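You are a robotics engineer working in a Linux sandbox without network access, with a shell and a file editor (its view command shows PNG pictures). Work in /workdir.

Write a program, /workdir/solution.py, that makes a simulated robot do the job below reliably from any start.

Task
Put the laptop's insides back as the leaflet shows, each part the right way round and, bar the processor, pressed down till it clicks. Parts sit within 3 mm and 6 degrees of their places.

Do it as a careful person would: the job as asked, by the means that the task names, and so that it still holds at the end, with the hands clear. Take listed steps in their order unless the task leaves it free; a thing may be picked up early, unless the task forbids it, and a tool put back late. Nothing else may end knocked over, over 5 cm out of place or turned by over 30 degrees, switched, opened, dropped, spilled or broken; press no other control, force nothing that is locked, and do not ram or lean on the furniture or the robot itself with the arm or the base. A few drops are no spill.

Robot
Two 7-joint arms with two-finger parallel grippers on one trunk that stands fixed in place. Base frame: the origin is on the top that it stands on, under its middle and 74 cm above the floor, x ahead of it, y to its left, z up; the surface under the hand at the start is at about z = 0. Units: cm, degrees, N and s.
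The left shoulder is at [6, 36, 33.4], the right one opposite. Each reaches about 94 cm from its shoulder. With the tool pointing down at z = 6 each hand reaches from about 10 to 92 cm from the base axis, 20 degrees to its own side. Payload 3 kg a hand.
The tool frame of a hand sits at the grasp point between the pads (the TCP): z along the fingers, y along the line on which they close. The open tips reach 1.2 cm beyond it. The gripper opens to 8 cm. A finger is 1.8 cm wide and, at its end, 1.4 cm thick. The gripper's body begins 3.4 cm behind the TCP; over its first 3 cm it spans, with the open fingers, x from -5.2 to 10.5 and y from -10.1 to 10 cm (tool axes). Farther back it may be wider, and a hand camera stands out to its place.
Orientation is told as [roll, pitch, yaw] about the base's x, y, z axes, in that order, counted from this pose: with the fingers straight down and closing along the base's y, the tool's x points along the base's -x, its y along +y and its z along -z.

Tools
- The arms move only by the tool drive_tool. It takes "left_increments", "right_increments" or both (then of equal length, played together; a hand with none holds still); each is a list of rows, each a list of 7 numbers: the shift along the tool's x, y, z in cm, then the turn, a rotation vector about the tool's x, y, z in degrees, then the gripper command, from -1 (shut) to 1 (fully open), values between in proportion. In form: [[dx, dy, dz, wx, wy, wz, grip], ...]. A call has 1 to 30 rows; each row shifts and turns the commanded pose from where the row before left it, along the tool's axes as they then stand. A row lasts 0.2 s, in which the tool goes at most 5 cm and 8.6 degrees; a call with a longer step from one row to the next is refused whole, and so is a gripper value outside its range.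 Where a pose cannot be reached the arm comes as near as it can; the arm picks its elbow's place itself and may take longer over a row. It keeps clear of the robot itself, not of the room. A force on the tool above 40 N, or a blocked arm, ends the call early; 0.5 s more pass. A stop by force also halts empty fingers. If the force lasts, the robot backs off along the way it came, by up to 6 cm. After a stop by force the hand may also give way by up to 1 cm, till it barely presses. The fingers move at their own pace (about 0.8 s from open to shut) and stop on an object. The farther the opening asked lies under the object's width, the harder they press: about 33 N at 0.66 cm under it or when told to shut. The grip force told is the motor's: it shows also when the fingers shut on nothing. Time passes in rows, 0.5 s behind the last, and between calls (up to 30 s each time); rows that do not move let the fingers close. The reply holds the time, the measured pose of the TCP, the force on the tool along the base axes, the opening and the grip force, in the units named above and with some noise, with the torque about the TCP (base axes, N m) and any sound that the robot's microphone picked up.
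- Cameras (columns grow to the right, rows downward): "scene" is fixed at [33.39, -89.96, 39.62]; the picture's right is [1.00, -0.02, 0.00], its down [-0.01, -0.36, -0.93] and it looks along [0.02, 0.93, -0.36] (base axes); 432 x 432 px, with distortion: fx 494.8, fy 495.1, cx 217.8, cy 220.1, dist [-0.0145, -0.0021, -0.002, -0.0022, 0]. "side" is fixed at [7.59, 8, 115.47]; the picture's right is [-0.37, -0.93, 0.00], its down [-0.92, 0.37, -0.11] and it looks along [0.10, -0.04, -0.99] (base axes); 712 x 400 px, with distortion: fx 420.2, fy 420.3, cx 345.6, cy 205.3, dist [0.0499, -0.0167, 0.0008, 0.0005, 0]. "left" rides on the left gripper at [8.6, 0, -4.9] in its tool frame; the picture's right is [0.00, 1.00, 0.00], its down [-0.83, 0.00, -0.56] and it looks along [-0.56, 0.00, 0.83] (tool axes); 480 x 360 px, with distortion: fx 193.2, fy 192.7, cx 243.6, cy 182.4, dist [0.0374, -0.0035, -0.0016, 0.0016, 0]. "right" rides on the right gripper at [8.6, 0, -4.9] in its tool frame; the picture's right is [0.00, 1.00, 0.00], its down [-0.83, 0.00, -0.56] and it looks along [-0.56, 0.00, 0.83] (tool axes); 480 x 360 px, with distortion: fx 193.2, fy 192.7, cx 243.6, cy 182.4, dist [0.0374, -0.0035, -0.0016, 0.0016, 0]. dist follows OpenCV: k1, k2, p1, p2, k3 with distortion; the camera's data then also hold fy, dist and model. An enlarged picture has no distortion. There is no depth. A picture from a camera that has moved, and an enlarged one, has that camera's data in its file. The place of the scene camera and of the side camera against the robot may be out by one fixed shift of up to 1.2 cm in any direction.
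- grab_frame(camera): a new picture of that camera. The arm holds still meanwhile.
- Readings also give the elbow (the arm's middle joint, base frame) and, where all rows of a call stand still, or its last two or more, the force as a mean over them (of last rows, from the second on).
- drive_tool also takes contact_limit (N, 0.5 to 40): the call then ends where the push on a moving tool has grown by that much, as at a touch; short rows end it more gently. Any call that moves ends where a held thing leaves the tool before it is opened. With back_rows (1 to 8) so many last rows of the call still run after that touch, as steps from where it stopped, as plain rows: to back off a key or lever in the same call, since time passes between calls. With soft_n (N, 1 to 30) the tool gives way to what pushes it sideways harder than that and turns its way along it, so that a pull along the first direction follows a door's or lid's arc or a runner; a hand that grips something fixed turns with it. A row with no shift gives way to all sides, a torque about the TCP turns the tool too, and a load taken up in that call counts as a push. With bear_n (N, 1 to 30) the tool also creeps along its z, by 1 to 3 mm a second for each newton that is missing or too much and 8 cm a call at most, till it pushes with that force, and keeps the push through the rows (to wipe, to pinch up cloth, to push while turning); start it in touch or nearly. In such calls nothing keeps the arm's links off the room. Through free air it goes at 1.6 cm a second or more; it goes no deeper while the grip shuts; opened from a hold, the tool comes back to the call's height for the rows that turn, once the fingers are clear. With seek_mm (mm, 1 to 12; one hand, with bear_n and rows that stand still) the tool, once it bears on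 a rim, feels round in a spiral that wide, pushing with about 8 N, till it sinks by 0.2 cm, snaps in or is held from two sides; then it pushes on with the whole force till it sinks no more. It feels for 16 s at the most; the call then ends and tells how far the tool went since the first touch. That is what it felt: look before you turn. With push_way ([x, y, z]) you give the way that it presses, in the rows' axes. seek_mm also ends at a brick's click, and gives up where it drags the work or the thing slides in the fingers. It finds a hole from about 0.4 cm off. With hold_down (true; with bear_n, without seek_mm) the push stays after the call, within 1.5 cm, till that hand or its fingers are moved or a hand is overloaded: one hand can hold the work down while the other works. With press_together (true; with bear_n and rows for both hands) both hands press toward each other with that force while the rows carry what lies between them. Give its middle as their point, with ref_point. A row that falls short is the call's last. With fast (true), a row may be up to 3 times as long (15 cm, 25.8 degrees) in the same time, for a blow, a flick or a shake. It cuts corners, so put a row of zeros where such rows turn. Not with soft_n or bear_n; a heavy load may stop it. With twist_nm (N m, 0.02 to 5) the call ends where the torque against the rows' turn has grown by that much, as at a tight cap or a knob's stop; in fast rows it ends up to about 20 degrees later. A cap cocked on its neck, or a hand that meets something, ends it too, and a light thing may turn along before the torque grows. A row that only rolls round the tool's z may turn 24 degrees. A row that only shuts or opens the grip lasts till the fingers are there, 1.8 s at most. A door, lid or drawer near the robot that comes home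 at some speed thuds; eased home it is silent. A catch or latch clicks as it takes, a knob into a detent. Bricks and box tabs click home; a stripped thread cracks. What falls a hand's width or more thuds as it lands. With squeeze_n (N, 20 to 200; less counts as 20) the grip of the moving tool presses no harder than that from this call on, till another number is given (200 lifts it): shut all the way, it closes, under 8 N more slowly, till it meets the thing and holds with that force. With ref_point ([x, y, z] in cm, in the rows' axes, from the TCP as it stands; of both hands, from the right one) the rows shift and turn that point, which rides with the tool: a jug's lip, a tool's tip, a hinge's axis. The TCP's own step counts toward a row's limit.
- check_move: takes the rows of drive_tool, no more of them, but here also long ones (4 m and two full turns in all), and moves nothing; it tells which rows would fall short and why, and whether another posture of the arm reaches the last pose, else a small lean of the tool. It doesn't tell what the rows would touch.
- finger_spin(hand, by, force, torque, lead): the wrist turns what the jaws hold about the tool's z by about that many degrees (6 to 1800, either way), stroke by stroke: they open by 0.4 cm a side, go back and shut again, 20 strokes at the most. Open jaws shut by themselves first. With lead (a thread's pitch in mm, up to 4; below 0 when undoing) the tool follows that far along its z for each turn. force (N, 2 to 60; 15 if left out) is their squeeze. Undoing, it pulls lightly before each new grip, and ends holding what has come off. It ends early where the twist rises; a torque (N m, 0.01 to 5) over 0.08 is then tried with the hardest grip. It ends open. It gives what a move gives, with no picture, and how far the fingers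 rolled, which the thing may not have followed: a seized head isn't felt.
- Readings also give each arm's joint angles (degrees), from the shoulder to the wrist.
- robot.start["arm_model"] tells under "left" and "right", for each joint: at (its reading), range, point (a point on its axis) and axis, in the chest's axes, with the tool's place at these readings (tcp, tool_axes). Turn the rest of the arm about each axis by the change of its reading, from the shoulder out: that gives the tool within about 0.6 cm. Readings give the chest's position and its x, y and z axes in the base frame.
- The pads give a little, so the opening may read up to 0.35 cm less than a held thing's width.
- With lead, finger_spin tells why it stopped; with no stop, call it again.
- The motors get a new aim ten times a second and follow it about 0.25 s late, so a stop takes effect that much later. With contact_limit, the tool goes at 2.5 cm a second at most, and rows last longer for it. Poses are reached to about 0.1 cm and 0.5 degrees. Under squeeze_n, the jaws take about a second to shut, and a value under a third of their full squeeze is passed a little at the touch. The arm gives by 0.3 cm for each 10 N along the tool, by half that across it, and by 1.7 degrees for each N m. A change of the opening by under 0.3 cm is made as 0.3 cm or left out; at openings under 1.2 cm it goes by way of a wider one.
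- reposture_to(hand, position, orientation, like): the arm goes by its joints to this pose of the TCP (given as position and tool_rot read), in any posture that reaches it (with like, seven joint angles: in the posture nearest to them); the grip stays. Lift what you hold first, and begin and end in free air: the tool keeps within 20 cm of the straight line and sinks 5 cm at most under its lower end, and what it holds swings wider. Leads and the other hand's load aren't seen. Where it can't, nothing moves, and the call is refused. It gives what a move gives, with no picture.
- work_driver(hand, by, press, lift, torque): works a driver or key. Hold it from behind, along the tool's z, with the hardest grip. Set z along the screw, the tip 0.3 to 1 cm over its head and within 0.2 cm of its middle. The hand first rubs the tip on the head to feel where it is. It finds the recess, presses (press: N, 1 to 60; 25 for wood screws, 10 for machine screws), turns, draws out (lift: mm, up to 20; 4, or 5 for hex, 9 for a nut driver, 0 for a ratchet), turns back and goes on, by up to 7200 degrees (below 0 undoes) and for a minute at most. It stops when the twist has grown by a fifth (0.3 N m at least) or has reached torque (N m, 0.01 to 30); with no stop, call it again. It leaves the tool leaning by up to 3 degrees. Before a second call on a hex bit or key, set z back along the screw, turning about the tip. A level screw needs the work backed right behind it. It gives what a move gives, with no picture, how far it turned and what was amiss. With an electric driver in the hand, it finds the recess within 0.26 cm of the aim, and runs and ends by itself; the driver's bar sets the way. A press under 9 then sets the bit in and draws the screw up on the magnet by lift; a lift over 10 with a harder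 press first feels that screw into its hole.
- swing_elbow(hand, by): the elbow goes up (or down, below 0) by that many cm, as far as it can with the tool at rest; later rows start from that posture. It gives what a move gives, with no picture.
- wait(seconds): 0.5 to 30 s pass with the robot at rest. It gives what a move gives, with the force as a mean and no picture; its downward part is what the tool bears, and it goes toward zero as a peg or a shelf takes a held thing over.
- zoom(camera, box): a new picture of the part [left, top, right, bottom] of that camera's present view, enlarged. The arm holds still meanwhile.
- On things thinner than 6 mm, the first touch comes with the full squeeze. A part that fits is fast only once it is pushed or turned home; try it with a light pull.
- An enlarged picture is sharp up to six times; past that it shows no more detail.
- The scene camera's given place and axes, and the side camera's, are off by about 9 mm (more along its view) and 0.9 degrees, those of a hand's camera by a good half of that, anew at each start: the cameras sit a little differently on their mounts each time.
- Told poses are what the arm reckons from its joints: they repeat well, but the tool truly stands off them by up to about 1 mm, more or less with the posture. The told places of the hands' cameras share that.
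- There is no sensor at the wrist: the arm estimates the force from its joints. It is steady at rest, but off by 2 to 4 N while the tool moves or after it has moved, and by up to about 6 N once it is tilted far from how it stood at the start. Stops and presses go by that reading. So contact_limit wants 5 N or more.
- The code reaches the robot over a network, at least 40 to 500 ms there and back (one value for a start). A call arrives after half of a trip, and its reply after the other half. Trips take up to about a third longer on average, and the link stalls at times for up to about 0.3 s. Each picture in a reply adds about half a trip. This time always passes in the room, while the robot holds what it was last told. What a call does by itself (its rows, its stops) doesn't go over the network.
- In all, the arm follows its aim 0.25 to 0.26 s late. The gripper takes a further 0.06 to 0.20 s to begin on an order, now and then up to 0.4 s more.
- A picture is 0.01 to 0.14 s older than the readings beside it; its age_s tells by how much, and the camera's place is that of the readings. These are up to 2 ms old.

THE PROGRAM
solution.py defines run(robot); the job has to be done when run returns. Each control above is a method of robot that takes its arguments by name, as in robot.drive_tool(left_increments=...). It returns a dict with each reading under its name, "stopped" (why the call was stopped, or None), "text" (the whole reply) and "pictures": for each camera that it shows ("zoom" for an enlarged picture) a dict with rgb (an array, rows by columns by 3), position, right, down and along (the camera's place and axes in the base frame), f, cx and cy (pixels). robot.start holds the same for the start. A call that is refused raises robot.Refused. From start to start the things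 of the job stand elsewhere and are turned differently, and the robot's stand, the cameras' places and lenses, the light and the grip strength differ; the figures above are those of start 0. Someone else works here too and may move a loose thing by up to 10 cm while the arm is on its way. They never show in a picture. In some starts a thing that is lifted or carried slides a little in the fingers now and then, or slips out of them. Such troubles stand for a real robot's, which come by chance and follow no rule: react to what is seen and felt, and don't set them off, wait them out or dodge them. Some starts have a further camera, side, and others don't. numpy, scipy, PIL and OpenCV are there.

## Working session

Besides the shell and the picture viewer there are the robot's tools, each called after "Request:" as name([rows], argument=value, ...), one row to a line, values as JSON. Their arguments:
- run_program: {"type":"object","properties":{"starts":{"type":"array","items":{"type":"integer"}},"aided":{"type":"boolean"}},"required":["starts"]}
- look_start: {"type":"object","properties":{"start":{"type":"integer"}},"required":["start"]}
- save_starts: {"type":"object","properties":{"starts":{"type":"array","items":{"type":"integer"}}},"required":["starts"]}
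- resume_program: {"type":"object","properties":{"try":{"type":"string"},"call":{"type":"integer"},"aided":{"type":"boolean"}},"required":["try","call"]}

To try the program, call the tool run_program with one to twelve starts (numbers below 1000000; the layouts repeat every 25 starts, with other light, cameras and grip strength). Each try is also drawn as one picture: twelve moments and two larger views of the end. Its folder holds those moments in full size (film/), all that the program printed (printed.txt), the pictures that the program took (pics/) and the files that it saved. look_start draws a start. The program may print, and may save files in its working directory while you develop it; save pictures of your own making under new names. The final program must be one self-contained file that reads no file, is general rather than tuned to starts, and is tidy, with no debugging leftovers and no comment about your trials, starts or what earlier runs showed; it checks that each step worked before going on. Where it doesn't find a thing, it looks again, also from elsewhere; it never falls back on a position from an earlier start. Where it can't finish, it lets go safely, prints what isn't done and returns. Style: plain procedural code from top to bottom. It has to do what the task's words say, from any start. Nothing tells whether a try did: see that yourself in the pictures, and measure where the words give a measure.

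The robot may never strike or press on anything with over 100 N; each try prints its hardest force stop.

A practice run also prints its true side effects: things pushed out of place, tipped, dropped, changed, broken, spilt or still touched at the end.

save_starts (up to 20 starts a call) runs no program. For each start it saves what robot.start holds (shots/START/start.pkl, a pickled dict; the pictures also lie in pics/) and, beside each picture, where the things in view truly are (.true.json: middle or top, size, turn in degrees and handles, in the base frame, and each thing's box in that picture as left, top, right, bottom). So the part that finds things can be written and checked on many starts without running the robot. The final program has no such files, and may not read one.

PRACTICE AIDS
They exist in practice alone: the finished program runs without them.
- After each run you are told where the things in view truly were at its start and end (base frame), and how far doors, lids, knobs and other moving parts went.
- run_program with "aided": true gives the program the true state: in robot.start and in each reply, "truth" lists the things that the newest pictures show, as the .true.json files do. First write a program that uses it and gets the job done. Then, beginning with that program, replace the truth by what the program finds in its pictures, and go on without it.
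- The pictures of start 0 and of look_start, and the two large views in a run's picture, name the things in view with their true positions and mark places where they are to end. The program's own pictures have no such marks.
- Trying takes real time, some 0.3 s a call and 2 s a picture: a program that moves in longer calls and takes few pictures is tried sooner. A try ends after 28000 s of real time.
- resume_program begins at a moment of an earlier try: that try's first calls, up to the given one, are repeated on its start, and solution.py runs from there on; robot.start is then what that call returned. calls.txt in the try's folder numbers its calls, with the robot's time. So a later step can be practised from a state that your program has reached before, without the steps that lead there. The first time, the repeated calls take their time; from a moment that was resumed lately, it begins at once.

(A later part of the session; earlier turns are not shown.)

```bash
cd /workdir && cat src/e_room.py src/f_find.py src/g_parts.py
```

```text
# ---------------------------------------------------------------- the room, and moving through it

CELL, CORNER, MAP_SIZE = 0.1, np.array([-20.0, -100.0]), (1150, 1950)
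ROOM = Record(fixed=np.zeros(MAP_SIZE, np.float32), tall=[], frame=None, case={}, parts=[])


def stamp(heights, body, pose):
    """Raises the height map to the top of the body."""
    planes = body.planes @ inverse(pose)
    for index, (corners, _) in enumerate(body.solids):
        cells = (apply(pose, corners)[:, :2] - CORNER) / CELL
        (x0, y0), (x1, y1) = np.clip([cells.min(0), cells.max(0) + 2], 0, MAP_SIZE).astype(int)
        x, y = CORNER[0] + CELL * np.arange(x0, x1)[:, None], CORNER[1] + CELL * np.arange(y0, y1)
        top, bottom = np.inf, -np.inf
        for a, b, c, d in planes[body.owner == index]:
            level = -(a * x + b * y + d - 0.03 * np.hypot(a, b)) / (c if abs(c) > 1e-6 else 1e-6)
            top, bottom = (np.minimum(top, level), bottom) if c > -1e-6 else (top, np.maximum(bottom, level))
        heights[x0:x1, y0:y1] = np.maximum(heights[x0:x1, y0:y1], np.where(top > bottom, top, 0))


def height_maps(without=None):
    """The heights of all that is known: as they are, and widened by margins."""
    heights = ROOM.fixed.copy()
    for part in ROOM.parts:
        if part.pose is not None and part is not without:
            stamp(heights, part.kind.body, part.pose)
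    return Record(plain=heights, **{name: cv2.dilate(heights, np.ones((cells, cells)))
                                    for name, cells in (("sharp", 3), ("roomy", 7), ("wide", 21))})


def height_at(heights, points):
    cells = np.clip((points[..., :2] - CORNER) / CELL + 0.5, 0, np.array(MAP_SIZE) - 1).astype(int)
    return heights[cells[..., 0], cells[..., 1]]


def room_below(heights, pose, points):
    points = apply(pose, points)
    return float(np.min(points[:, 2] - height_at(heights, points)))


def skin(solids, spacing):
    """Points all over the outside of the solids."""
    found = []
    for corners, _ in solids:
        for a, b, c in corners[ConvexHull(corners).simplices]:
            count = int(np.linalg.norm([a - b, b - c, c - a], axis=1).max() / spacing) + 2
            u, v = np.mgrid[:count + 1, :count + 1].reshape(2, -1, 1) / count
            found.append((a + u * (b - a) + v * (c - a))[(u + v)[:, 0] < 1.001])
    found = np.concatenate(found)
    return found[np.unique(np.round(found / spacing * 1.2), axis=0, return_index=True)[1]]


FINGER = [joined(box(-0.75, 0.75, 0, 1.4, 1.2, TIP, None), box(-0.9, 0.9, 0, 1.4, -1.0, 1.1, None)),
          joined(box(-0.9, 0.9, 0.8, 1.4, -1.1, -1.0, None), box(-1.05, 1.05, 1.0, 2.7, -3.4, -2.8, None))]
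PALM = [joined(box(-1.4, 1.4, -9.8, 9.8, -3.5, -3.4, None), box(-3.1, 3.1, -10.3, 10.3, -12.5, -9, None)),
        box(-5.6, -3, -1.8, 1.8, -11.5, -6, None),
        joined(*[box(x, x + 0.1, -1.5, 1.5, z, z + 0.1, None) for x, z in ((10.5, -5.8), (12.5, -9), (7.6, -7.2), (3, -13))]),
        disc(0, 0, 6.5, -26, -12, None)]
FINGER_POINTS = np.r_[skin(FINGER, 0.25), FINGER[0][0]]
PALM_POINTS = skin(PALM, 1.5)


def finger_points(opening):
    one = FINGER_POINTS + [0, opening / 2, 0]
    return np.r_[one, one * [1, -1, 1]]


def hand_shape(opening):
    fingers = [((corners + [0, opening / 2, 0]) * [1, side, 1], None) for corners, _ in FINGER for side in (-1, 1)]
    return shape(fingers + PALM[:1])


def outer_points(hand):
    """Points on the hand and on what it holds, in the tool frame."""
    points = np.r_[PALM_POINTS, finger_points(ROBOT.opening[hand])[::12]]
    load = ROBOT.held[hand]
    return points if load is None else np.r_[points, apply(load.part.in_hand, load.part.kind.points)]


def heading_of(pose):
    """The tool's turn about the upright, and its lean apart from that turn."""
    lean = pose @ DOWN
    yaw = np.degrees(np.arctan2(lean[1, 0] - lean[0, 1], lean[0, 0] + lean[1, 1]))
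    return yaw, rotation_of(turn(z=-yaw) @ lean)


def way_across(hand, start, goal, roll, height, band):
    """Poses from above start to above goal that keep off the shoulder and within the wrist's range."""
    ends = np.array([start[:3, 3], goal[:3, 3]])
    (yaw, lean), (last_yaw, last_lean) = heading_of(start), heading_of(goal)
    spin = bearing(hand, ends[1]) - bearing(hand, ends[0]) + SIDE[hand] * (roll - ROBOT.now[hand + "_joint angles"][6])
    spin += (last_yaw - yaw - spin + 180) % 360 - 180
    radii = np.linalg.norm((ends - shoulder(hand))[:, :2], axis=1)
    count = int(max(1, np.ceil(np.linalg.norm(ends[1] - ends[0]) / 4), np.ceil(abs(spin) / 7.5)))
    poses = []
    for share in np.linspace(0, 1, count + 1):
        outward = (ends[0] + share * (ends[1] - ends[0]) - shoulder(hand)) * [1, 1, 0]
        least = min(radii[0] + share * (radii[1] - radii[0]), 34)
        x, y, _ = shoulder(hand) + unit(outward) * max(np.linalg.norm(outward), least)
        place = shift(np.clip(x, *band), y, max(height, ends[0, 2] + share * (ends[1, 2] - ends[0, 2])))
        poses.append(place @ turn(z=yaw + share * spin) @ turn(*(lean + share * (last_lean - lean))) @ DOWN)
    lifted = raised(start, poses[0][2, 3] - start[2, 3]), raised(goal, poses[-1][2, 3] - goal[2, 3])
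    return [*between(lifted[0], poses[0]), *poses, *between(lifted[1], poses[-1])[::-1]]


def between(start, end):
    count = int(np.ceil(gap(end, start)[0] / 4 - 0.01))
    return [nudged(start, difference(end, start) * index / count) for index in range(count)]


def raised(pose, by):
    return shift(z=by) @ pose


def arrived(hand, goal):
    distance, angle = gap(tool_pose(hand), goal)
    return distance < 0.7 and angle < 3


def clear_ways(hand, goal, roll, maps):
    """Ways to the goal that keep clear of all that is known: the lowest one in each band of x."""
    start, points = tool_pose(hand), outer_points(hand)
    for lowest, band in [(3, (-9, 90)), (3, (22, 52)), (3, (30, 45)), (17, (36, 38))]:
        for height in range(lowest, lowest + 22, 2):
            way = way_across(hand, start, goal, roll, height, band)
            if all(room_below(maps.wide, pose, points) > 1.8 for pose in way):
                yield way
                break


def stretch(hand, maps):
    """Takes the hand into free air and the arm into its easiest posture."""
    free = pointing((40, 28 * SIDE[hand], 32), 0)
    joints = posture(hand, free).joints
    call("swing_elbow", hand=hand, by=25)
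    way = next(clear_ways(hand, free, joints[6], maps), None)
    if way is None or drive(hand, *way, free) or gap(tool_pose(hand), free)[0] > 12:
        raise Trouble(f"the {hand} hand cannot get into free air")
    try:
        call("reposture_to", hand=hand, position=free[:3, 3].tolist(), orientation=[0, 0, 0], like=joints.tolist())
    except ROBOT.api.Refused:
        raise Trouble(f"the {hand} arm cannot take up its posture")


def travel(hand, goal, maps=None, onward=()):
    """Goes up, across and down to the goal, if the arm can go on from there to the onward poses."""
    maps, stance = maps or height_maps(), posture(hand, goal)
    if stance is None:
        raise Trouble(f"the {hand} hand cannot reach {goal[:3, 3].round()}")
    for stretched in (False, True):
        way = next((way for way in clear_ways(hand, goal, stance.joints[6], maps) if in_reach(hand, [*way, goal, *onward])), None)
        if way or stretched:
            break
        stretch(hand, maps)
    if way is None:
        raise Trouble(f"the {hand} hand has no way to {goal[:3, 3].round()}")
    rise = difference(goal, way[-1])[2]
    stopped = drive(hand, *way, *[raised(goal, height) for height in (1.5, 0) if height <= abs(rise)])
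    if not stopped and not arrived(hand, goal):
        stopped = drive(hand, goal, pace=2)
    if stopped or not arrived(hand, goal):
        raise Trouble(f"the {hand} hand did not get to {goal[:3, 3].round()}: {stopped or 'it fell short'}")


def park(hand):
    rest = pointing((36, 62 * SIDE[hand], 36), 40 * SIDE[hand])
    if gap(tool_pose(hand), rest)[0] > 3:
        travel(hand, rest)


def use(hand):
    """Takes the other hand out of the way and unwinds this arm."""
    ROBOT.busy = hand
    park(HANDS[hand == "right"])
    if is_twisted(hand):
        stretch(hand, height_maps())


def aimed_at(target, distance, yaw, pitch):
    """The tool pose whose camera sees the target from that distance, clear of the fingers."""
    pose = pointing((0, 0, 0), yaw, pitch)
    sight = apply(pose, [-np.sin(np.radians(28)), 0, np.cos(np.radians(28))])
    return shift(*(target - distance * sight - apply(pose, CAMERA[:3, 3]))) @ pose


def within_reach(hand, pose, maps, clearance=2.0):
    return room_below(maps.wide, pose, outer_points(hand)) > clearance and posture(hand, pose)


def line_is_free(maps, eye, target):
    points = target + np.linspace(0.2, 1, 30)[:, None] * (eye - target)
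    return bool(np.all(points[:, 2] > height_at(maps.plain, points)))


def vantage(hand, target, distance, maps, sidesteps=(0,), leaning=28, turned=0):
    """Tool poses, side by side, from which to look at the target; None if there are none."""
    choices = sorted((abs(pitch - leaning) / 12 + abs(yaw - turned) / 50, yaw, pitch)
                     for yaw in range(-150, 181, 30) for pitch in (28, 16, 40, 4, 52, -8, 64, -20))
    for _, yaw, pitch in choices:
        middle = aimed_at(target, distance, bearing(hand, target) + yaw, pitch)
        poses = [middle @ shift(y=sidestep) for sidestep in sidesteps]
        stances = [line_is_free(maps, (pose @ CAMERA)[:3, 3], target) and within_reach(hand, pose, maps) for pose in poses]
        if all(stance and stance.strain < 1.5 for stance in stances):
            return poses
    return None


def picture_of(hand, target, width):
    view = look(hand, target, width)
    view.hiding = [(hand_shape(ROBOT.now[hand + "_grip_width"]), tool_pose(hand)), *ROOM.tall]
    return view


def hand_for(place):
    """The hand in use, unless the place lies well on the other hand's side."""
    return ROBOT.busy if SIDE[ROBOT.busy] * place[1] > -8 else HANDS[ROBOT.busy == "right"]


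def views_of(target, distance, width, sidesteps=(0,), **preferences):
    """Pictures of a place from about that distance; none if no hand gets there."""
    maps, nearer = height_maps(), hand_for(target)
    for hand in (nearer, HANDS[nearer == "right"]):
        ROBOT.opening[hand] = 8
        for extra in (0, 5, 12):
            poses = vantage(hand, target, distance + extra, maps, np.multiply(sidesteps, distance + extra), **preferences)
            if not poses:
                continue
            try:
                use(hand)
                views = []
                for pose in poses:
                    travel(hand, pose, maps)
                    views.append(picture_of(hand, target, width))
                return views
            except Trouble:
                continue
    return []
# ---------------------------------------------------------------- searching pictures for shapes

LEVEL, MARGIN = 1.0, 60


def from_above(view, cell):
    """The part of the table that the view shows, laid flat."""
    if cell not in view.flattened:
        x, y = np.mgrid[-2:70:cell, -78:66:cell]
        points = np.stack([x, y, np.full_like(x, LEVEL)], -1)
        rows, columns = np.nonzero(in_picture(view, project(view, points)))
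        points = points[rows.min():rows.max() + 1, columns.min():columns.max() + 1]
        pixel = np.linalg.norm(points.mean((0, 1)) - camera_of(view)[:3, 3]) / view.f
        coarse = points[::3, ::3]
        seen = unhidden(view, coarse.reshape(-1, 3)).reshape(coarse.shape[:2])
        seen = seen.repeat(3, 0).repeat(3, 1)[:points.shape[0], :points.shape[1]]
        view.flattened[cell] = Record(rgb=colours_at(view, project(view, points), 0.4 * cell / pixel), seen=seen, cell=cell,
                                      origin=points[0, 0], layers={})
    return view.flattened[cell]


def layer(flat, key):
    """How well each spot shows a colour, or an edge in one of eight directions."""
    if key not in flat.layers:
        if isinstance(key, tuple):
            response = cv2.dilate(np.float32(likeness(flat.rgb, np.float32(key))), np.ones((2, 2)))
        else:
            level = np.log(flat.rgb + 25)
            slope = np.sum((cv2.Sobel(level, -1, 0, 1) + 1j * cv2.Sobel(level, -1, 1, 0)) ** 2, axis=-1) / 16
            slope /= np.abs(slope) + 0.1 ** 2
            response = np.maximum(np.real(slope * np.exp(-1j * key * np.pi / 4)), 0) ** 3 / (np.abs(slope) ** 2 + 1e-6)
            response = cv2.dilate(np.float32(response), np.ones((3, 3)))
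            response = response - 0.5 * cv2.blur(response, (11, 11))
        flat.layers[key] = np.pad(np.float32(np.where(flat.seen, response, 0.25)), MARGIN, constant_values=0.25)
    return flat.layers[key]


def pattern_of(body, rest, cell):
    """Edge points and colour spots of the body, as it looks from above when it lies in the rest pose."""
    eye = apply(inverse(rest), [0, 0, 200.0])
    edges = outline(body, eye, cell, cell / 2)
    chosen = np.searchsorted(np.cumsum(edges.weight), np.linspace(0, edges.weight.sum(), 50)[1:-1])
    along = edges.along[chosen] @ rest[:3, :3].T
    rays = RANDOM.uniform(body.low, body.high, (800, 3)) - eye
    depth, faces = cast(body, eye, rays)
    colours = np.nan_to_num(np.where(faces[:, None] >= 0, body.colours[faces], 0))
    spots = apply(rest, eye + rays * np.minimum(depth, 2)[:, None])
    patches = [(tuple(colour), spots[np.all(colours == colour, axis=1)]) for colour in np.unique(colours, axis=0) if colour.any()]
    patches = [(colour, found[:int(np.sqrt(len(found)) * 0.8)]) for colour, found in patches if len(found) > 12]
    points = apply(rest, edges.points[chosen])
    return Record(points=points, normals=np.arctan2(along[:, 1], along[:, 0]) + np.pi / 2, patches=patches, rest=rest,
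                  radius=np.linalg.norm(points[:, :2], axis=1).max(), height=points[:, 2].mean(), cell=cell)


def likely_poses(view, pattern, period, count):
    """The best places and turns for the pattern in the view, with their scores."""
    flat = from_above(view, pattern.cell)
    rows, columns = flat.seen.shape
    sight = flat.origin + flat.cell * np.r_[np.argwhere(flat.seen | ~flat.seen.any()).mean(0), 0] - camera_of(view)[:3, 3]

    def mean_response(keys, points):
        cells = np.round((points - np.outer(points[:, 2] - pattern.height, sight / sight[2])) / flat.cell).astype(int) + MARGIN
        total = np.zeros((rows, columns), np.float32)
        for key, (i, j, _) in zip(keys, cells.tolist()):
            total += layer(flat, key)[i:i + rows, j:j + columns]
        return np.maximum(total, 0) / len(cells)

    best, best_yaw = np.zeros((rows, columns), np.float32), np.zeros((rows, columns))
    for yaw in np.linspace(0, period, int(period / min(15, np.degrees(2.4 * flat.cell / pattern.radius))) + 1, endpoint=False):
        directions = np.round((pattern.normals + np.radians(yaw)) * 8 / np.pi).astype(int) % 8
        score = mean_response(directions.tolist(), apply(turn(z=yaw), pattern.points))
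        for colour, spots in pattern.patches:
            score *= mean_response([colour] * len(spots), apply(turn(z=yaw), spots)) ** (2 / len(pattern.patches))
        best_yaw[score > best] = yaw
        best = np.maximum(best, score)
    peaks = np.argwhere(flat.seen & (best == cv2.dilate(best, np.ones((9, 9)))))
    peaks = peaks[np.argsort(-best[tuple(peaks.T)])[:count]]
    return [(float(best[i, j]), shift(*(flat.origin + [flat.cell * i, flat.cell * j, -pattern.height]))
             @ turn(z=best_yaw[i, j]) @ pattern.rest) for i, j in peaks]


def settled(kind, pose, view):
    """The pose slid along the line of sight till the part rests on what is known to be below it."""
    sight = pose[:3, 3] - camera_of(view)[:3, 3]
    for _ in range(2):
        points = apply(pose, kind.points)
        ground = np.minimum(height_at(ROOM.fixed, points), 1.7)
        pose = shift(*sight / sight[2] * (np.percentile(ground, 70) - points[:, 2].min())) @ pose
    return pose


def sighting_doubt(kind, pose, view):
    """Covariance of a pose that is known from one view alone."""
    sight = unit(pose[:3, 3] - camera_of(view)[:3, 3])
    lean = min(40 / kind.size, 10)
    doubt = doubt_about(pose, shift(*apply(pose, kind.middle)), np.array([0.2, 0.2, 0.1, lean, lean, 5]))
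    doubt[:3, :3] += 0.35 ** 2 * np.outer(sight, sight)
    return doubt


def sightings(kind, views, rests, taken, together=False):
    """Poses in which the views may show a part of this kind. Taken marks the places of things that are known already."""
    def novelty(pose):
        place = apply(pose, kind.middle)
        refuted = sum(np.linalg.norm((place - other)[:2]) < 1.5 for other in kind.refuted)
        return (0.5 if height_at(taken, place) else 1.0) * 0.6 ** refuted

    proposals = []
    for rest in rests:
        pattern = pattern_of(kind.body, rest @ shift(*-kind.middle), 0.2 if kind.size < 7 else 0.35)
        period = kind.period if tilt_of(rest) < 1 else 360
        poses = [(score, settled(kind, pose, view), view) for view in views for score, pose in likely_poses(view, pattern, period, 6)]
        poses.sort(key=lambda proposal: -proposal[0] * novelty(proposal[1]))
        proposals += poses[:(3 if together else 10 if len(rests) == 1 else 5) * len(kind.seats)]
    found = []
    for _, pose, view in proposals:
        doubt, used = sighting_doubt(kind, pose, view), views if together else [view]
        pose = fit(kind.body, pose, used, doubt, (0.7, 0.4, 0.25, 0.15) if together else (0.7, 0.4, 0.25))
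        found.append(Record(pose=pose, place=apply(pose, kind.middle), doubt=doubt, score=evidence(kind.body, pose, used) * novelty(pose)))
    return found


def distinct(kind, found):
    """The surest of the sightings in each place, leaving out the parts of this kind that are known."""
    kept, places = [], [middle_of(part) for part in ROOM.parts if part.kind is kind and part.pose is not None]
    for sighting in sorted(found, key=lambda sighting: -sighting.score):
        if all(np.linalg.norm((sighting.place - place)[:2]) > 0.4 + kind.size / 5 for place in places):
            kept.append(sighting)
            places.append(sighting.place)
    return kept
# ---------------------------------------------------------------- the parts, in the order of the leaflet

UPRIGHT = [np.eye(4)]
LEANING = [turn(x, y) for x, y in ((26, 0), (-26, 0), (0, 26), (0, -26))]
ON_SIDE = [turn(x, y) for x, y in ((90, 0), (-90, 0), (0, 90), (0, -90))]


def kind_of_part(name, solids, period, handles, rests, base, *seats):
    """Period is the turn after which it looks the same; handles are the solids to grip it by; rests are odd ways to lie."""
    body = shape(solids)
    return Record(name=name, body=body, period=period, handles=handles, rests=rests, base=base,
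                  seats=[shift(*seat) for seat in seats], points=skin(solids, 1.0),
                  size=float(np.max(body.high - body.low)), middle=(body.low + body.high) / 2, refuted=[])


KINDS = [kind_of_part("main board", BOARD, 360, [1], [], "case", (1.47, 4.75, 1.5)),
         kind_of_part("processor", PROCESSOR, 360, [0], LEANING, "board", (-4.84, 1.63, 0.52)),
         kind_of_part("cooling fan", FAN, 360, [0], LEANING, "case", (-12.2, 2.0, 1.28)),
         kind_of_part("heat sink", SINK, 360, [1, 5], LEANING[:2] + ON_SIDE[:2], "board", (-4.84, 1.63, 0.91)),
         kind_of_part("coin cell", COIN, 30, [0], LEANING[:1], "board", (-1.26, -3.57, 0.52)),
         kind_of_part("radio card", RADIO, 360, [0], LEANING, "board", (-6.03, -3.48, 0.52)),
         kind_of_part("memory stick", MEMORY, 360, [0], LEANING[:2], "board", (4.57, 2.93, 0.52), (4.57, -2.67, 0.52)),
         kind_of_part("lid hinge", HINGE, 180, [1, 0], LEANING[::2] + [turn(x=105)], "case", (-12.6, 9.38, 1.28), (13.15, 9.38, 1.28)),
         kind_of_part("port board", PORTS, 360, [0, 1, 2], LEANING, "case", (13.95, 0.8, 1.28)),
         kind_of_part("power jack", JACK, 360, [0], LEANING + ON_SIDE, "case", (14.55, 5.58, 1.28)),
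         kind_of_part("flat battery", BATTERY, 360, [0], [], "case", (4.48, -6.29, 1.28)),
         kind_of_part("hard drive", DRIVE, 360, [0], LEANING[:2], "case", (-8.12, -6.29, 1.28)),
         kind_of_part("speaker", SPEAKER, 180, [0], LEANING[::2] + ON_SIDE[2:3], "case", (-14.29, -6.78, 1.28), (14.26, -6.78, 1.28))]
BASES = {"case": shape(CASE), "board": KINDS[0].body}


def new_part(kind, seat):
    return Record(kind=kind, name=kind.name, seat=seat, pose=None, doubt=None, in_hand=None, seated=False, clicked=False, presses=0, tried=[])


def middle_of(part):
    return apply(part.pose, part.kind.middle)


def base_pose(hand, part):
    """The pose of the case or the board that takes the part, as this hand knows it."""
    return ROOM.case[hand] if part.kind.base == "case" else ROOM.case[hand] @ KINDS[0].seats[0]


def seat_poses(hand, part):
    return [base_pose(hand, part) @ part.seat @ turn(z=yaw) for yaw in range(0, 360, part.kind.period)]


def nearest_seat(hand, part):
    return min(seat_poses(hand, part), key=lambda seat: gap(seat, part.pose)[1])


def doubt_about(pose, frame, sizes):
    """Covariance of a pose that may have shifted along and turned about the frame's axes by those sizes."""
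    axes = frame[:3, :3]
    lever = np.radians(np.cross(axes.T, pose[:3, 3] - frame[:3, 3])).T
    slopes = np.block([[axes, lever], [np.zeros((3, 3)), axes]]) * sizes
    return slopes @ slopes.T


def lies_over(other, body, pose):
    """Whether some of the other part is right above the body."""
    points = apply(inverse(pose) @ raised(other.pose, -0.15), other.kind.points)
    return bool(np.isfinite(cast(body, points, -pose[2, :3])[0]).any())
```

```bash
cd /workdir && cat src/h_grasp.py src/i_handle.py
```

```text
# ---------------------------------------------------------------- choosing a grip

OFFSETS = (0, 0.5, -0.5, 1.2, -1.2, 2.4, -2.4, 4, -4)
PITCHES = (0, 12, -12, 24, -24, 35, 45)


def both_fingers(*openings):
    return np.concatenate([finger_points(opening) for opening in openings])


def grips_on(part):
    """All ways to grip the part as it lies. A grip's frame stands on top of the handle, with y across it."""
    body = part.kind.body
    upright = np.abs(part.pose[2, :3]).argmax()
    up = np.eye(3)[upright] * np.sign(part.pose[2, upright])
    for rank, handle in enumerate(part.kind.handles):
        corners = body.solids[handle][0]
        middle, size = (corners.max(0) + corners.min(0)) / 2, np.ptp(corners, axis=0)
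        for across in np.r_[np.eye(3), -np.eye(3)]:
            width, length = size @ np.abs(across), size @ np.abs(np.cross(across, up))
            if across @ up != 0 or width > 7.2:
                continue
            frame = shift(*(middle + up * size[upright] / 2))
            frame[:3, :3] = np.c_[np.cross(across, up), across, up]
            if part.name == "coin cell":
                frames, stiff = [(turn(z=yaw) @ frame, 0) for yaw in (0, 30, 60)], 4
            else:
                frames, stiff = [(frame @ shift(x=offset), abs(offset) / length ** 0.5) for offset in OFFSETS if abs(offset) < length / 2 - 0.15], 25
            for frame, cost in frames:
                for pitch in PITCHES:
                    yield Record(frame=frame, width=width, height=size[upright], pitch=pitch, cost=0.5 * rank + cost + abs(pitch) / stiff)


def tool_on(grip, depth):
    """The tool's pose in the part's frame when the fingers reach that deep below the top of the handle."""
    tips = shift(-np.clip(grip.pitch / 50, -0.6, 0.6), 0, 0.75 * abs(np.sin(np.radians(grip.pitch))) - depth)
    return grip.frame @ tips @ turn(y=grip.pitch) @ DOWN @ shift(z=-TIP)


def depth_on_part(part, grip):
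    """How deep the fingers can go before they meet the rest of the part."""
    points = apply(tool_on(grip, -3), both_fingers(grip.width + 0.2, grip.width + 0.9))
    points = points[np.argsort(points @ grip.frame[:3, 2])[:len(points) // 3]]
    return min(cast(part.kind.body, points, -grip.frame[:3, 2])[0].min() - 3.17, grip.height + 0.15, 1.1)


def depth_in_room(grip, pose, depth, heights, maps, spread):
    """How deep, up to depth, the fingers can go when the part is at the pose and they open by the spread."""
    fingers = both_fingers(grip.width + 0.1, grip.width + spread)
    for _ in range(4):
        tool = pose @ tool_on(grip, depth)
        room = min(room_below(heights, tool, fingers), room_below(maps.wide, tool, PALM_POINTS) - 0.3)
        if room > 0.02:
            return depth
        depth += room - 0.04
        if depth < -1:
            break
    return -1.0


def strain_at(hand, tool):
    stances = [posture(hand, pose) for pose in (tool, raised(tool, 5))]
    crossing = max(0, -SIDE[hand] * tool[1, 3] - 8) / 12
    return max(stance.strain for stance in stances) + crossing if all(stances) else np.inf


def ways_to_pick(part, maps):
    """The grips that have room for the fingers, with their depth and the fingers' spread."""
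    found = []
    for grip in grips_on(part):
        limit = depth_on_part(part, grip)
        good = min(grip.height - 0.06, 0.5)
        choices = []
        for heights, spread, cost in ((maps.roomy, 0.9, 0.0), (maps.sharp, 0.7, 0.6), (maps.sharp, 0.4, 1.2)):
            depth = depth_in_room(grip, part.pose, limit, heights, maps, spread)
            way_in = [part.pose @ tool_on(grip, depth - lift) for lift in (0.5, 1, 2, 3)]
            if depth > 0.55 * good and all(room_below(heights, tool, both_fingers(grip.width + spread)) > 0 for tool in way_in):
                choices.append((cost + 5 * max(0, 1 - depth / good), depth, spread))
                if depth >= good:
                    break
        if choices:
            cost, grip.depth, grip.spread = min(choices)
            grip.cost, grip.least = grip.cost + cost, min(good, 0.36)
            found.append(grip)
    return found


def tries_of(part, hand, tool):
    """How often this hand has gone for the part in much the same pose."""
    return sum(other == hand and np.all(np.array(gap(tool, pose)) < (3, 15)) for other, pose in part.tried)


def handy_grips(hand, part, grips, count):
    """The grips that suit this hand best."""
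    found = []
    for grip in grips:
        tool = part.pose @ tool_on(grip, grip.depth)
        cost = grip.cost + strain_at(hand, tool) + 2.5 * tries_of(part, hand, tool) + 0.5 * (hand != ROBOT.busy)
        found += [Record(**{**vars(grip), "hand": hand, "cost": cost})] if np.isfinite(cost) else []
    return sorted(found, key=lambda grip: grip.cost)[:count]


def way_to_put(grip, goal, maps, to_seat):
    """The plan to bring a part to the goal by this grip, or None. Where the fingers have no room, it is let down a little."""
    strain = strain_at(grip.hand, goal @ tool_on(grip, grip.depth))
    if strain > 3.5:
        return None
    fingers = both_fingers(grip.width + 0.1, grip.width + 0.5)
    room = room_below(maps.sharp, goal @ tool_on(grip, grip.depth), fingers) - 0.04
    depth = min(grip.depth, max(grip.depth + room, grip.least))
    tool = goal @ tool_on(grip, depth)
    drop = max(0, 0.02 - room_below(maps.sharp, tool, fingers), 0.3 - room_below(maps.wide, tool, PALM_POINTS))
    cramped = room_below(maps.roomy, raised(tool, drop), fingers) < -0.05
    cost = grip.cost + strain + 4 * drop + 0.8 * (drop > 0) + 0.4 * cramped
    return Record(hand=grip.hand, grip=grip, depth=depth, drop=drop, goal=goal, to_seat=to_seat, cost=cost) if drop < 0.5 else None


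def cheapest(plans):
    return min(filter(None, plans), key=lambda plan: plan.cost, default=None)


def plan_to_seat(part, grips, maps):
    """The best plan that brings the part straight to its seat, or None."""
    if tilt_of(part.pose) > 45:
        return None
    return cheapest(way_to_put(grip, seat, maps, True) for hand in HANDS
                    for grip in handy_grips(hand, part, grips, 30) for seat in seat_poses(hand, part))


def open_ground(part, rest, hand, maps):
    """Poses on open ground that is well within this hand's reach, the best for each turn."""
    x, y = np.mgrid[14:53:2.0, -40:41:2.0]
    spots = np.c_[x.ravel(), y.ravel() + ROOM.frame[1, 3], np.zeros(x.size)]
    remote = np.abs(np.linalg.norm((spots - shoulder(hand))[:, :2], axis=1) - 45) / 10
    remote += np.maximum(0, 22 - spots[:, 0]) / 5 + np.maximum(0, spots[:, 0] - 46) / 5 + np.maximum(0, -SIDE[hand] * spots[:, 1]) / 10
    poses = []
    for yaw in range(0, 360, 45):
        pose = turn(z=yaw) @ rest @ shift(*-part.kind.middle)
        points = apply(pose, part.kind.points)
        ground = height_at(maps.wide, spots[:, None] + points).max(1)
        around = np.max([height_at(maps.wide, spots[:, None] + points + (dx, dy, 0)).max(1)
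                         for dx in (-1.5, 1.5) for dy in (-1.5, 1.5)], axis=0)
        cost = np.where(ground < 0.25, remote + 1.5 * np.minimum(around - ground, 2), np.inf)
        poses += [shift(*spots[index, :2], ground[index]) @ pose for index in np.argsort(cost)[:2] if np.isfinite(cost[index])]
    return poses


def lean_needed(grip, rest):
    """By how much the part has to lean, about the line of the grip, for the hand to set it down in the rest pose."""
    x, y, z = (rest @ tool_on(grip, grip.depth))[2, :3]
    pitch = np.degrees(np.arctan2(x, -z))
    return np.clip(pitch, -24, 45) - pitch if abs(y) < 0.1 else np.inf


def plan_aside(part, grips, maps):
    """The best plan that sets the part down on open ground, if it can be the right way up, or None."""
    for rest in [np.eye(4), max(UPRIGHT + ON_SIDE, key=lambda rest: rest[2, :3] @ part.pose[2, :3])]:
        plans = []
        for hand in HANDS:
            spots = open_ground(part, rest, hand, maps)
            for grip in handy_grips(hand, part, [grip for grip in grips if abs(lean_needed(grip, rest)) < 43], 8):
                lean = lean_needed(grip, rest)
                grip.cost += abs(lean) / 15
                for spot in spots:
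                    goal = spot @ shift(*part.kind.middle) @ turn(*lean * tool_on(grip, 0)[:3, 1]) @ shift(*-part.kind.middle)
                    goal = raised(goal, apply(spot, part.kind.middle)[2] - apply(goal, part.kind.body.corners)[:, 2].min())
                    plans.append(way_to_put(grip, goal, maps, False))
        if any(plans) or tilt_of(part.pose) < 45:
            break
    return cheapest(plans)


def on_tip_edge(pitch):
    """The tool's pose when the lowest edge of its fingertips is at the origin."""
    return turn(y=pitch) @ DOWN @ shift(0.75 * np.sign(pitch), 0, -TIP)


def room_for_tips(tool, maps):
    return min(room_below(maps.sharp, tool, finger_points(0)), room_below(maps.wide, tool, PALM_POINTS))


def ways_to_touch(part, maps):
    """Poses in which the shut fingertips rest on top of the part, the handiest first."""
    corners = apply(part.pose, part.kind.body.solids[part.kind.handles[0]][0])
    middle = np.r_[corners.mean(0)[:2], corners[:, 2].max()]
    spots = [middle] + [middle + 0.55 * (corner - middle) * [1, 1, 0] for corner in corners[::2] if part.kind.size > 5]
    choices = []
    for spot in spots:
        for yaw in range(0, 360, 20):
            for pitch in (8, 20, -20, 33, 45):
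                tool = shift(*spot) @ turn(z=yaw) @ on_tip_edge(pitch)
                cost = abs(pitch) / 40 + np.linalg.norm(spot - middle) / 3
                if room_for_tips(tool, maps) > 0.1:
                    choices += [Record(hand=hand, tool=tool, cost=cost + strain_at(hand, tool) + 2.5 * tries_of(part, hand, tool))
                                for hand in HANDS]
    return sorted((choice for choice in choices if choice.cost < 9), key=lambda choice: choice.cost)


def plan_to_slide(part, maps):
    """The best plan that slides the part under the fingertips to where it can be gripped, or None."""
    touches = ways_to_touch(part, maps)[:12]
    least = min(0, room_below(maps.plain, part.pose, part.kind.points)) - 0.08
    for distance in (5, 9, 14):
        plans = []
        for angle in range(0, 360, 30):
            path = [shift(*apply(turn(z=angle), [length, 0, 0])) for length in range(1, distance + 1)]
            if any(room_below(maps.plain, step @ part.pose, part.kind.points) < least for step in path):
                continue
            touch = next((touch for touch in touches if all(
                room_for_tips(step @ touch.tool, maps) > 0.1 and posture(touch.hand, step @ touch.tool) for step in path[::-2])), None)
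            moved = Record(**{**vars(part), "pose": path[-2] @ part.pose})
            then = touch and plan_aside(moved, ways_to_pick(moved, maps), maps)
            if then:
                plans.append(Record(hand=touch.hand, tool=touch.tool, step=path[-1], cost=touch.cost + then.cost))
        if plans:
            return cheapest(plans)
    return None
# ---------------------------------------------------------------- picking, placing and pressing

def close_in(hand, goal, way, distances):
    """Nears the goal from that way in stages, each of which makes up for the lag of the last."""
    for distance in distances:
        stage = shift(*way * distance) @ goal
        stopped = drive(hand, stage, pace=0.6, contact_limit=9)
        if stopped or not arrived(hand, stage):
            raise Trouble(f"the {hand} hand did not get to {goal[:3, 3].round()}: {stopped or 'it fell short'}")


def lift(hand, height):
    return drive(hand, raised(tool_pose(hand), 1), raised(tool_pose(hand), height), pace=1.2)


def bear_down(hand, force, **options):
    rows = [[0, 0, 0, 0, 0, 0, ROBOT.opening[hand] / 4 - 1]] * 6
    call("drive_tool", **{hand + "_increments": rows}, bear_n=force, push_way=(-tool_pose(hand)[2, :3]).tolist(), **options)


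def holds(hand, width):
    return -0.4 < ROBOT.now[hand + "_grip_width"] - width < 0.5


def check_hold(hand, part, grip):
    """Measures how the part sits between the fingers."""
    tool, body = tool_pose(hand), part.kind.body
    guess = tool @ part.in_hand
    view = picture_of(hand, apply(guess, part.kind.middle), 1.3 * part.kind.size + 2.5)
    fits = []
    for looseness, reaches in ((1, (0.4, 0.25, 0.12, 0.08)), (4, (1.0, 0.6, 0.4, 0.25, 0.12, 0.08))):
        doubt = doubt_about(guess, tool @ shift(z=1), np.array([0.15, 0.05, 0.1, 0.7, 2.5, 0.7]) * [looseness, 1, looseness, 1, looseness, 1])
        pose = fit(body, guess, [view], doubt, reaches)
        fits.append(Record(pose=pose, cost=0.015 * looseness - edge_score(body, pose, [view])))
    best = cheapest(fits)
    if not holds(hand, grip.width) or best.cost > -0.2:
        raise Trouble(f"the {part.name} is not in the fingers as it should be")
    part.in_hand = inverse(tool) @ best.pose


def go_above(part, plan):
    use(plan.hand)
    ROBOT.opening[plan.hand] = plan.grip.width + plan.grip.spread
    travel(plan.hand, part.pose @ tool_on(plan.grip, plan.depth - 3.5), onward=[part.pose @ tool_on(plan.grip, plan.depth)])


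def pick_up(part, plan):
    """Takes the part, starting from just above it."""
    hand, grip, body = plan.hand, plan.grip, part.kind.body
    view = picture_of(hand, middle_of(part), 1.3 * part.kind.size + 3)
    pose = fit(body, part.pose, [view], [0.1, 0.1, 0.05, 0.7, 0.7, 1], (0.3, 0.15, 0.1))
    if edge_score(body, pose, [view]) < 0.3:
        raise Trouble(f"the {part.name} is no longer where it was")
    part.pose, way = pose, pose[:3, :3] @ grip.frame[:3, 2]
    goal = pose @ tool_on(grip, plan.depth)
    close_in(hand, goal, way, plan.depth + np.array([1.2, 0.4]))
    drive(hand, shift(*way * (-0.1 if plan.depth < 0.3 else 0)) @ goal, pace=0.15, contact_limit=5)
    if (tool_pose(hand) - goal)[:3, 3] @ way > max(0.15, plan.depth / 2):
        raise Trouble(f"the fingers met something on their way round the {part.name}")
    set_fingers(hand, 0)
    if not holds(hand, grip.width):
        raise Trouble(f"the {part.name} was not gripped as planned")
    part.in_hand = inverse(tool_pose(hand)) @ pose
    part.in_hand[1, 3] = inverse(tool_on(grip, plan.depth))[1, 3]
    part.pose, part.clicked, ROBOT.held[hand] = None, False, Record(part=part, plan=plan, origin=pose)
    stopped = lift(hand, 3.5)
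    if stopped:
        raise Trouble(f"the {part.name} did not come up: {stopped}")
    check_hold(hand, part, grip)


def seat_as_seen(hand, part, seat):
    """The seat's pose, measured afresh past the held part."""
    view = picture_of(hand, seat[:3, 3], part.kind.size + 9)
    view.hiding.append((part.kind.body, tool_pose(hand) @ part.in_hand))
    view.hiding += [(other.kind.body, other.pose) for other in ROOM.parts
                    if other.seated and other.kind.body is not BASES[part.kind.base]]
    base = base_pose(hand, part)
    doubt = doubt_about(base, seat, np.array([0.1, 0.1, 0.04, 0.1, 0.1, 0.3]))
    return fit(BASES[part.kind.base], base, [view], doubt, (0.3, 0.15, 0.1)) @ inverse(base) @ seat


def release(hand):
    """Opens the fingers a little and lifts them off."""
    part = ROBOT.held[hand].part
    part.pose, ROBOT.held[hand] = tool_pose(hand) @ part.in_hand, None
    part.doubt = doubt_about(part.pose, shift(*middle_of(part)), np.array([0.15, 0.15, 0.25, 5, 5, 3]))
    set_fingers(hand, ROBOT.now[hand + "_grip_width"] + 0.7)
    lift(hand, 4)


def put_down(part, plan):
    hand, pose = plan.hand, plan.goal
    travel(hand, raised(pose @ inverse(part.in_hand), 3.2), onward=[pose @ inverse(part.in_hand)])
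    check_hold(hand, part, plan.grip)
    if plan.to_seat:
        pose = seat_as_seen(hand, part, pose)
    goal = pose @ inverse(part.in_hand)
    entry = 0.25 - room_below(height_maps().roomy, pose, part.kind.points)
    close_in(hand, goal, UP, max(entry, plan.drop + 0.25) + np.array([1.0, 0.45, 0]))
    clicks = ROBOT.clicks
    drive(hand, raised(goal, plan.drop - 0.05), pace=0.1, contact_limit=5)
    if plan.to_seat and plan.drop < 0.15 and part.name != "processor" and difference(tool_pose(hand), goal)[2] > 0.3:
        bear_down(hand, 7, seek_mm=2)
    release(hand)
    part.pose, part.clicked = raised(pose, 0.15 * plan.to_seat), ROBOT.clicks > clicks


def let_go(hand):
    """Puts what the hand still holds back where it came from, or else down where it is."""
    load = ROBOT.held[hand]
    if load and ROBOT.now[hand + "_grip_width"] > 0.5:
        try:
            goal = load.origin @ inverse(load.part.in_hand)
            if gap(tool_pose(hand), goal)[0] > 2:
                travel(hand, raised(goal, 3))
                drive(hand, raised(goal, 1), pace=0.6, contact_limit=7)
        except Trouble:
            pass
        drive(hand, raised(tool_pose(hand), 1 - tool_pose(hand)[2, 3]), pace=0.3, contact_limit=5)
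    if load:
        release(hand)
        load.part.pose = raised(load.part.pose, min(0, LEVEL - middle_of(load.part)[2] + 0.5))
    elif tool_pose(hand)[2, 3] < 6:
        if ROBOT.now[hand + "_grip_width"] > ROBOT.opening[hand] + 0.5:
            set_fingers(hand, ROBOT.now[hand + "_grip_width"] + 0.5)
        lift(hand, 4)


def way_to_press(part):
    """The hand and the pose in which its shut fingertips rest on the middle of the part."""
    maps, body = height_maps(part), part.kind.body
    x, y = body.solids[1][0].mean(0)[:2] if part.name == "main board" else (0, 0)
    spots = [(x + dx, y + dy, 5) for dx in (-0.4, 0.4, 0) for dy in (-0.6, 0.6, 0)]
    top = part.pose @ shift(x, y, 5 - cast(body, np.array(spots), -UP)[0].min())
    choices = []
    for hand in HANDS:
        for yaw in range(0, 360, 90):
            for pitch in (0, 12, -12, 24):
                tool = top @ turn(z=yaw) @ on_tip_edge(pitch)
                cost = strain_at(hand, tool) + abs(pitch) / 20 + 12 * max(0, 0.2 - room_for_tips(tool, maps)) + 0.7 * (hand != ROBOT.busy)
                choices.append(Record(hand=hand, tool=tool, cost=cost + gap(tool, tool_pose(hand))[1] / 300 + 2.5 * tries_of(part, hand, tool)))
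    return cheapest(choices)


def touch(hand, tool, onward=()):
    """Sets the shut fingertips down at the tool pose."""
    use(hand)
    ROBOT.opening[hand] = 0
    travel(hand, raised(tool, 2.5), onward=[tool, *onward])
    close_in(hand, tool, UP, [0.8])
    drive(hand, raised(tool, -0.4), pace=0.15, contact_limit=5)


def press_home(part):
    """Presses the part down till it clicks."""
    plan, clicks = way_to_press(part), ROBOT.clicks
    part.tried.append((plan.hand, plan.tool))
    touch(plan.hand, plan.tool)
    for force in (12, 20, 30):
        if ROBOT.clicks == clicks:
            bear_down(plan.hand, force, soft_n=3)
    lift(plan.hand, 4)
    part.clicked |= ROBOT.clicks > clicks


def slide(part):
    """Slides the part under the fingertips to where it can be gripped. Tells whether there was a way."""
    plan = plan_to_slide(part, height_maps(part))
    if plan:
        part.tried.append((plan.hand, plan.tool))
        touch(plan.hand, plan.tool, [plan.step @ plan.tool])
        tool = tool_pose(plan.hand)
        drive(plan.hand, plan.step @ tool, pace=0.4, bear_n=6, push_way=(-tool[2, :3]).tolist())
        lift(plan.hand, 4)
        part.pose = plan.step @ part.pose
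    return plan is not None
```

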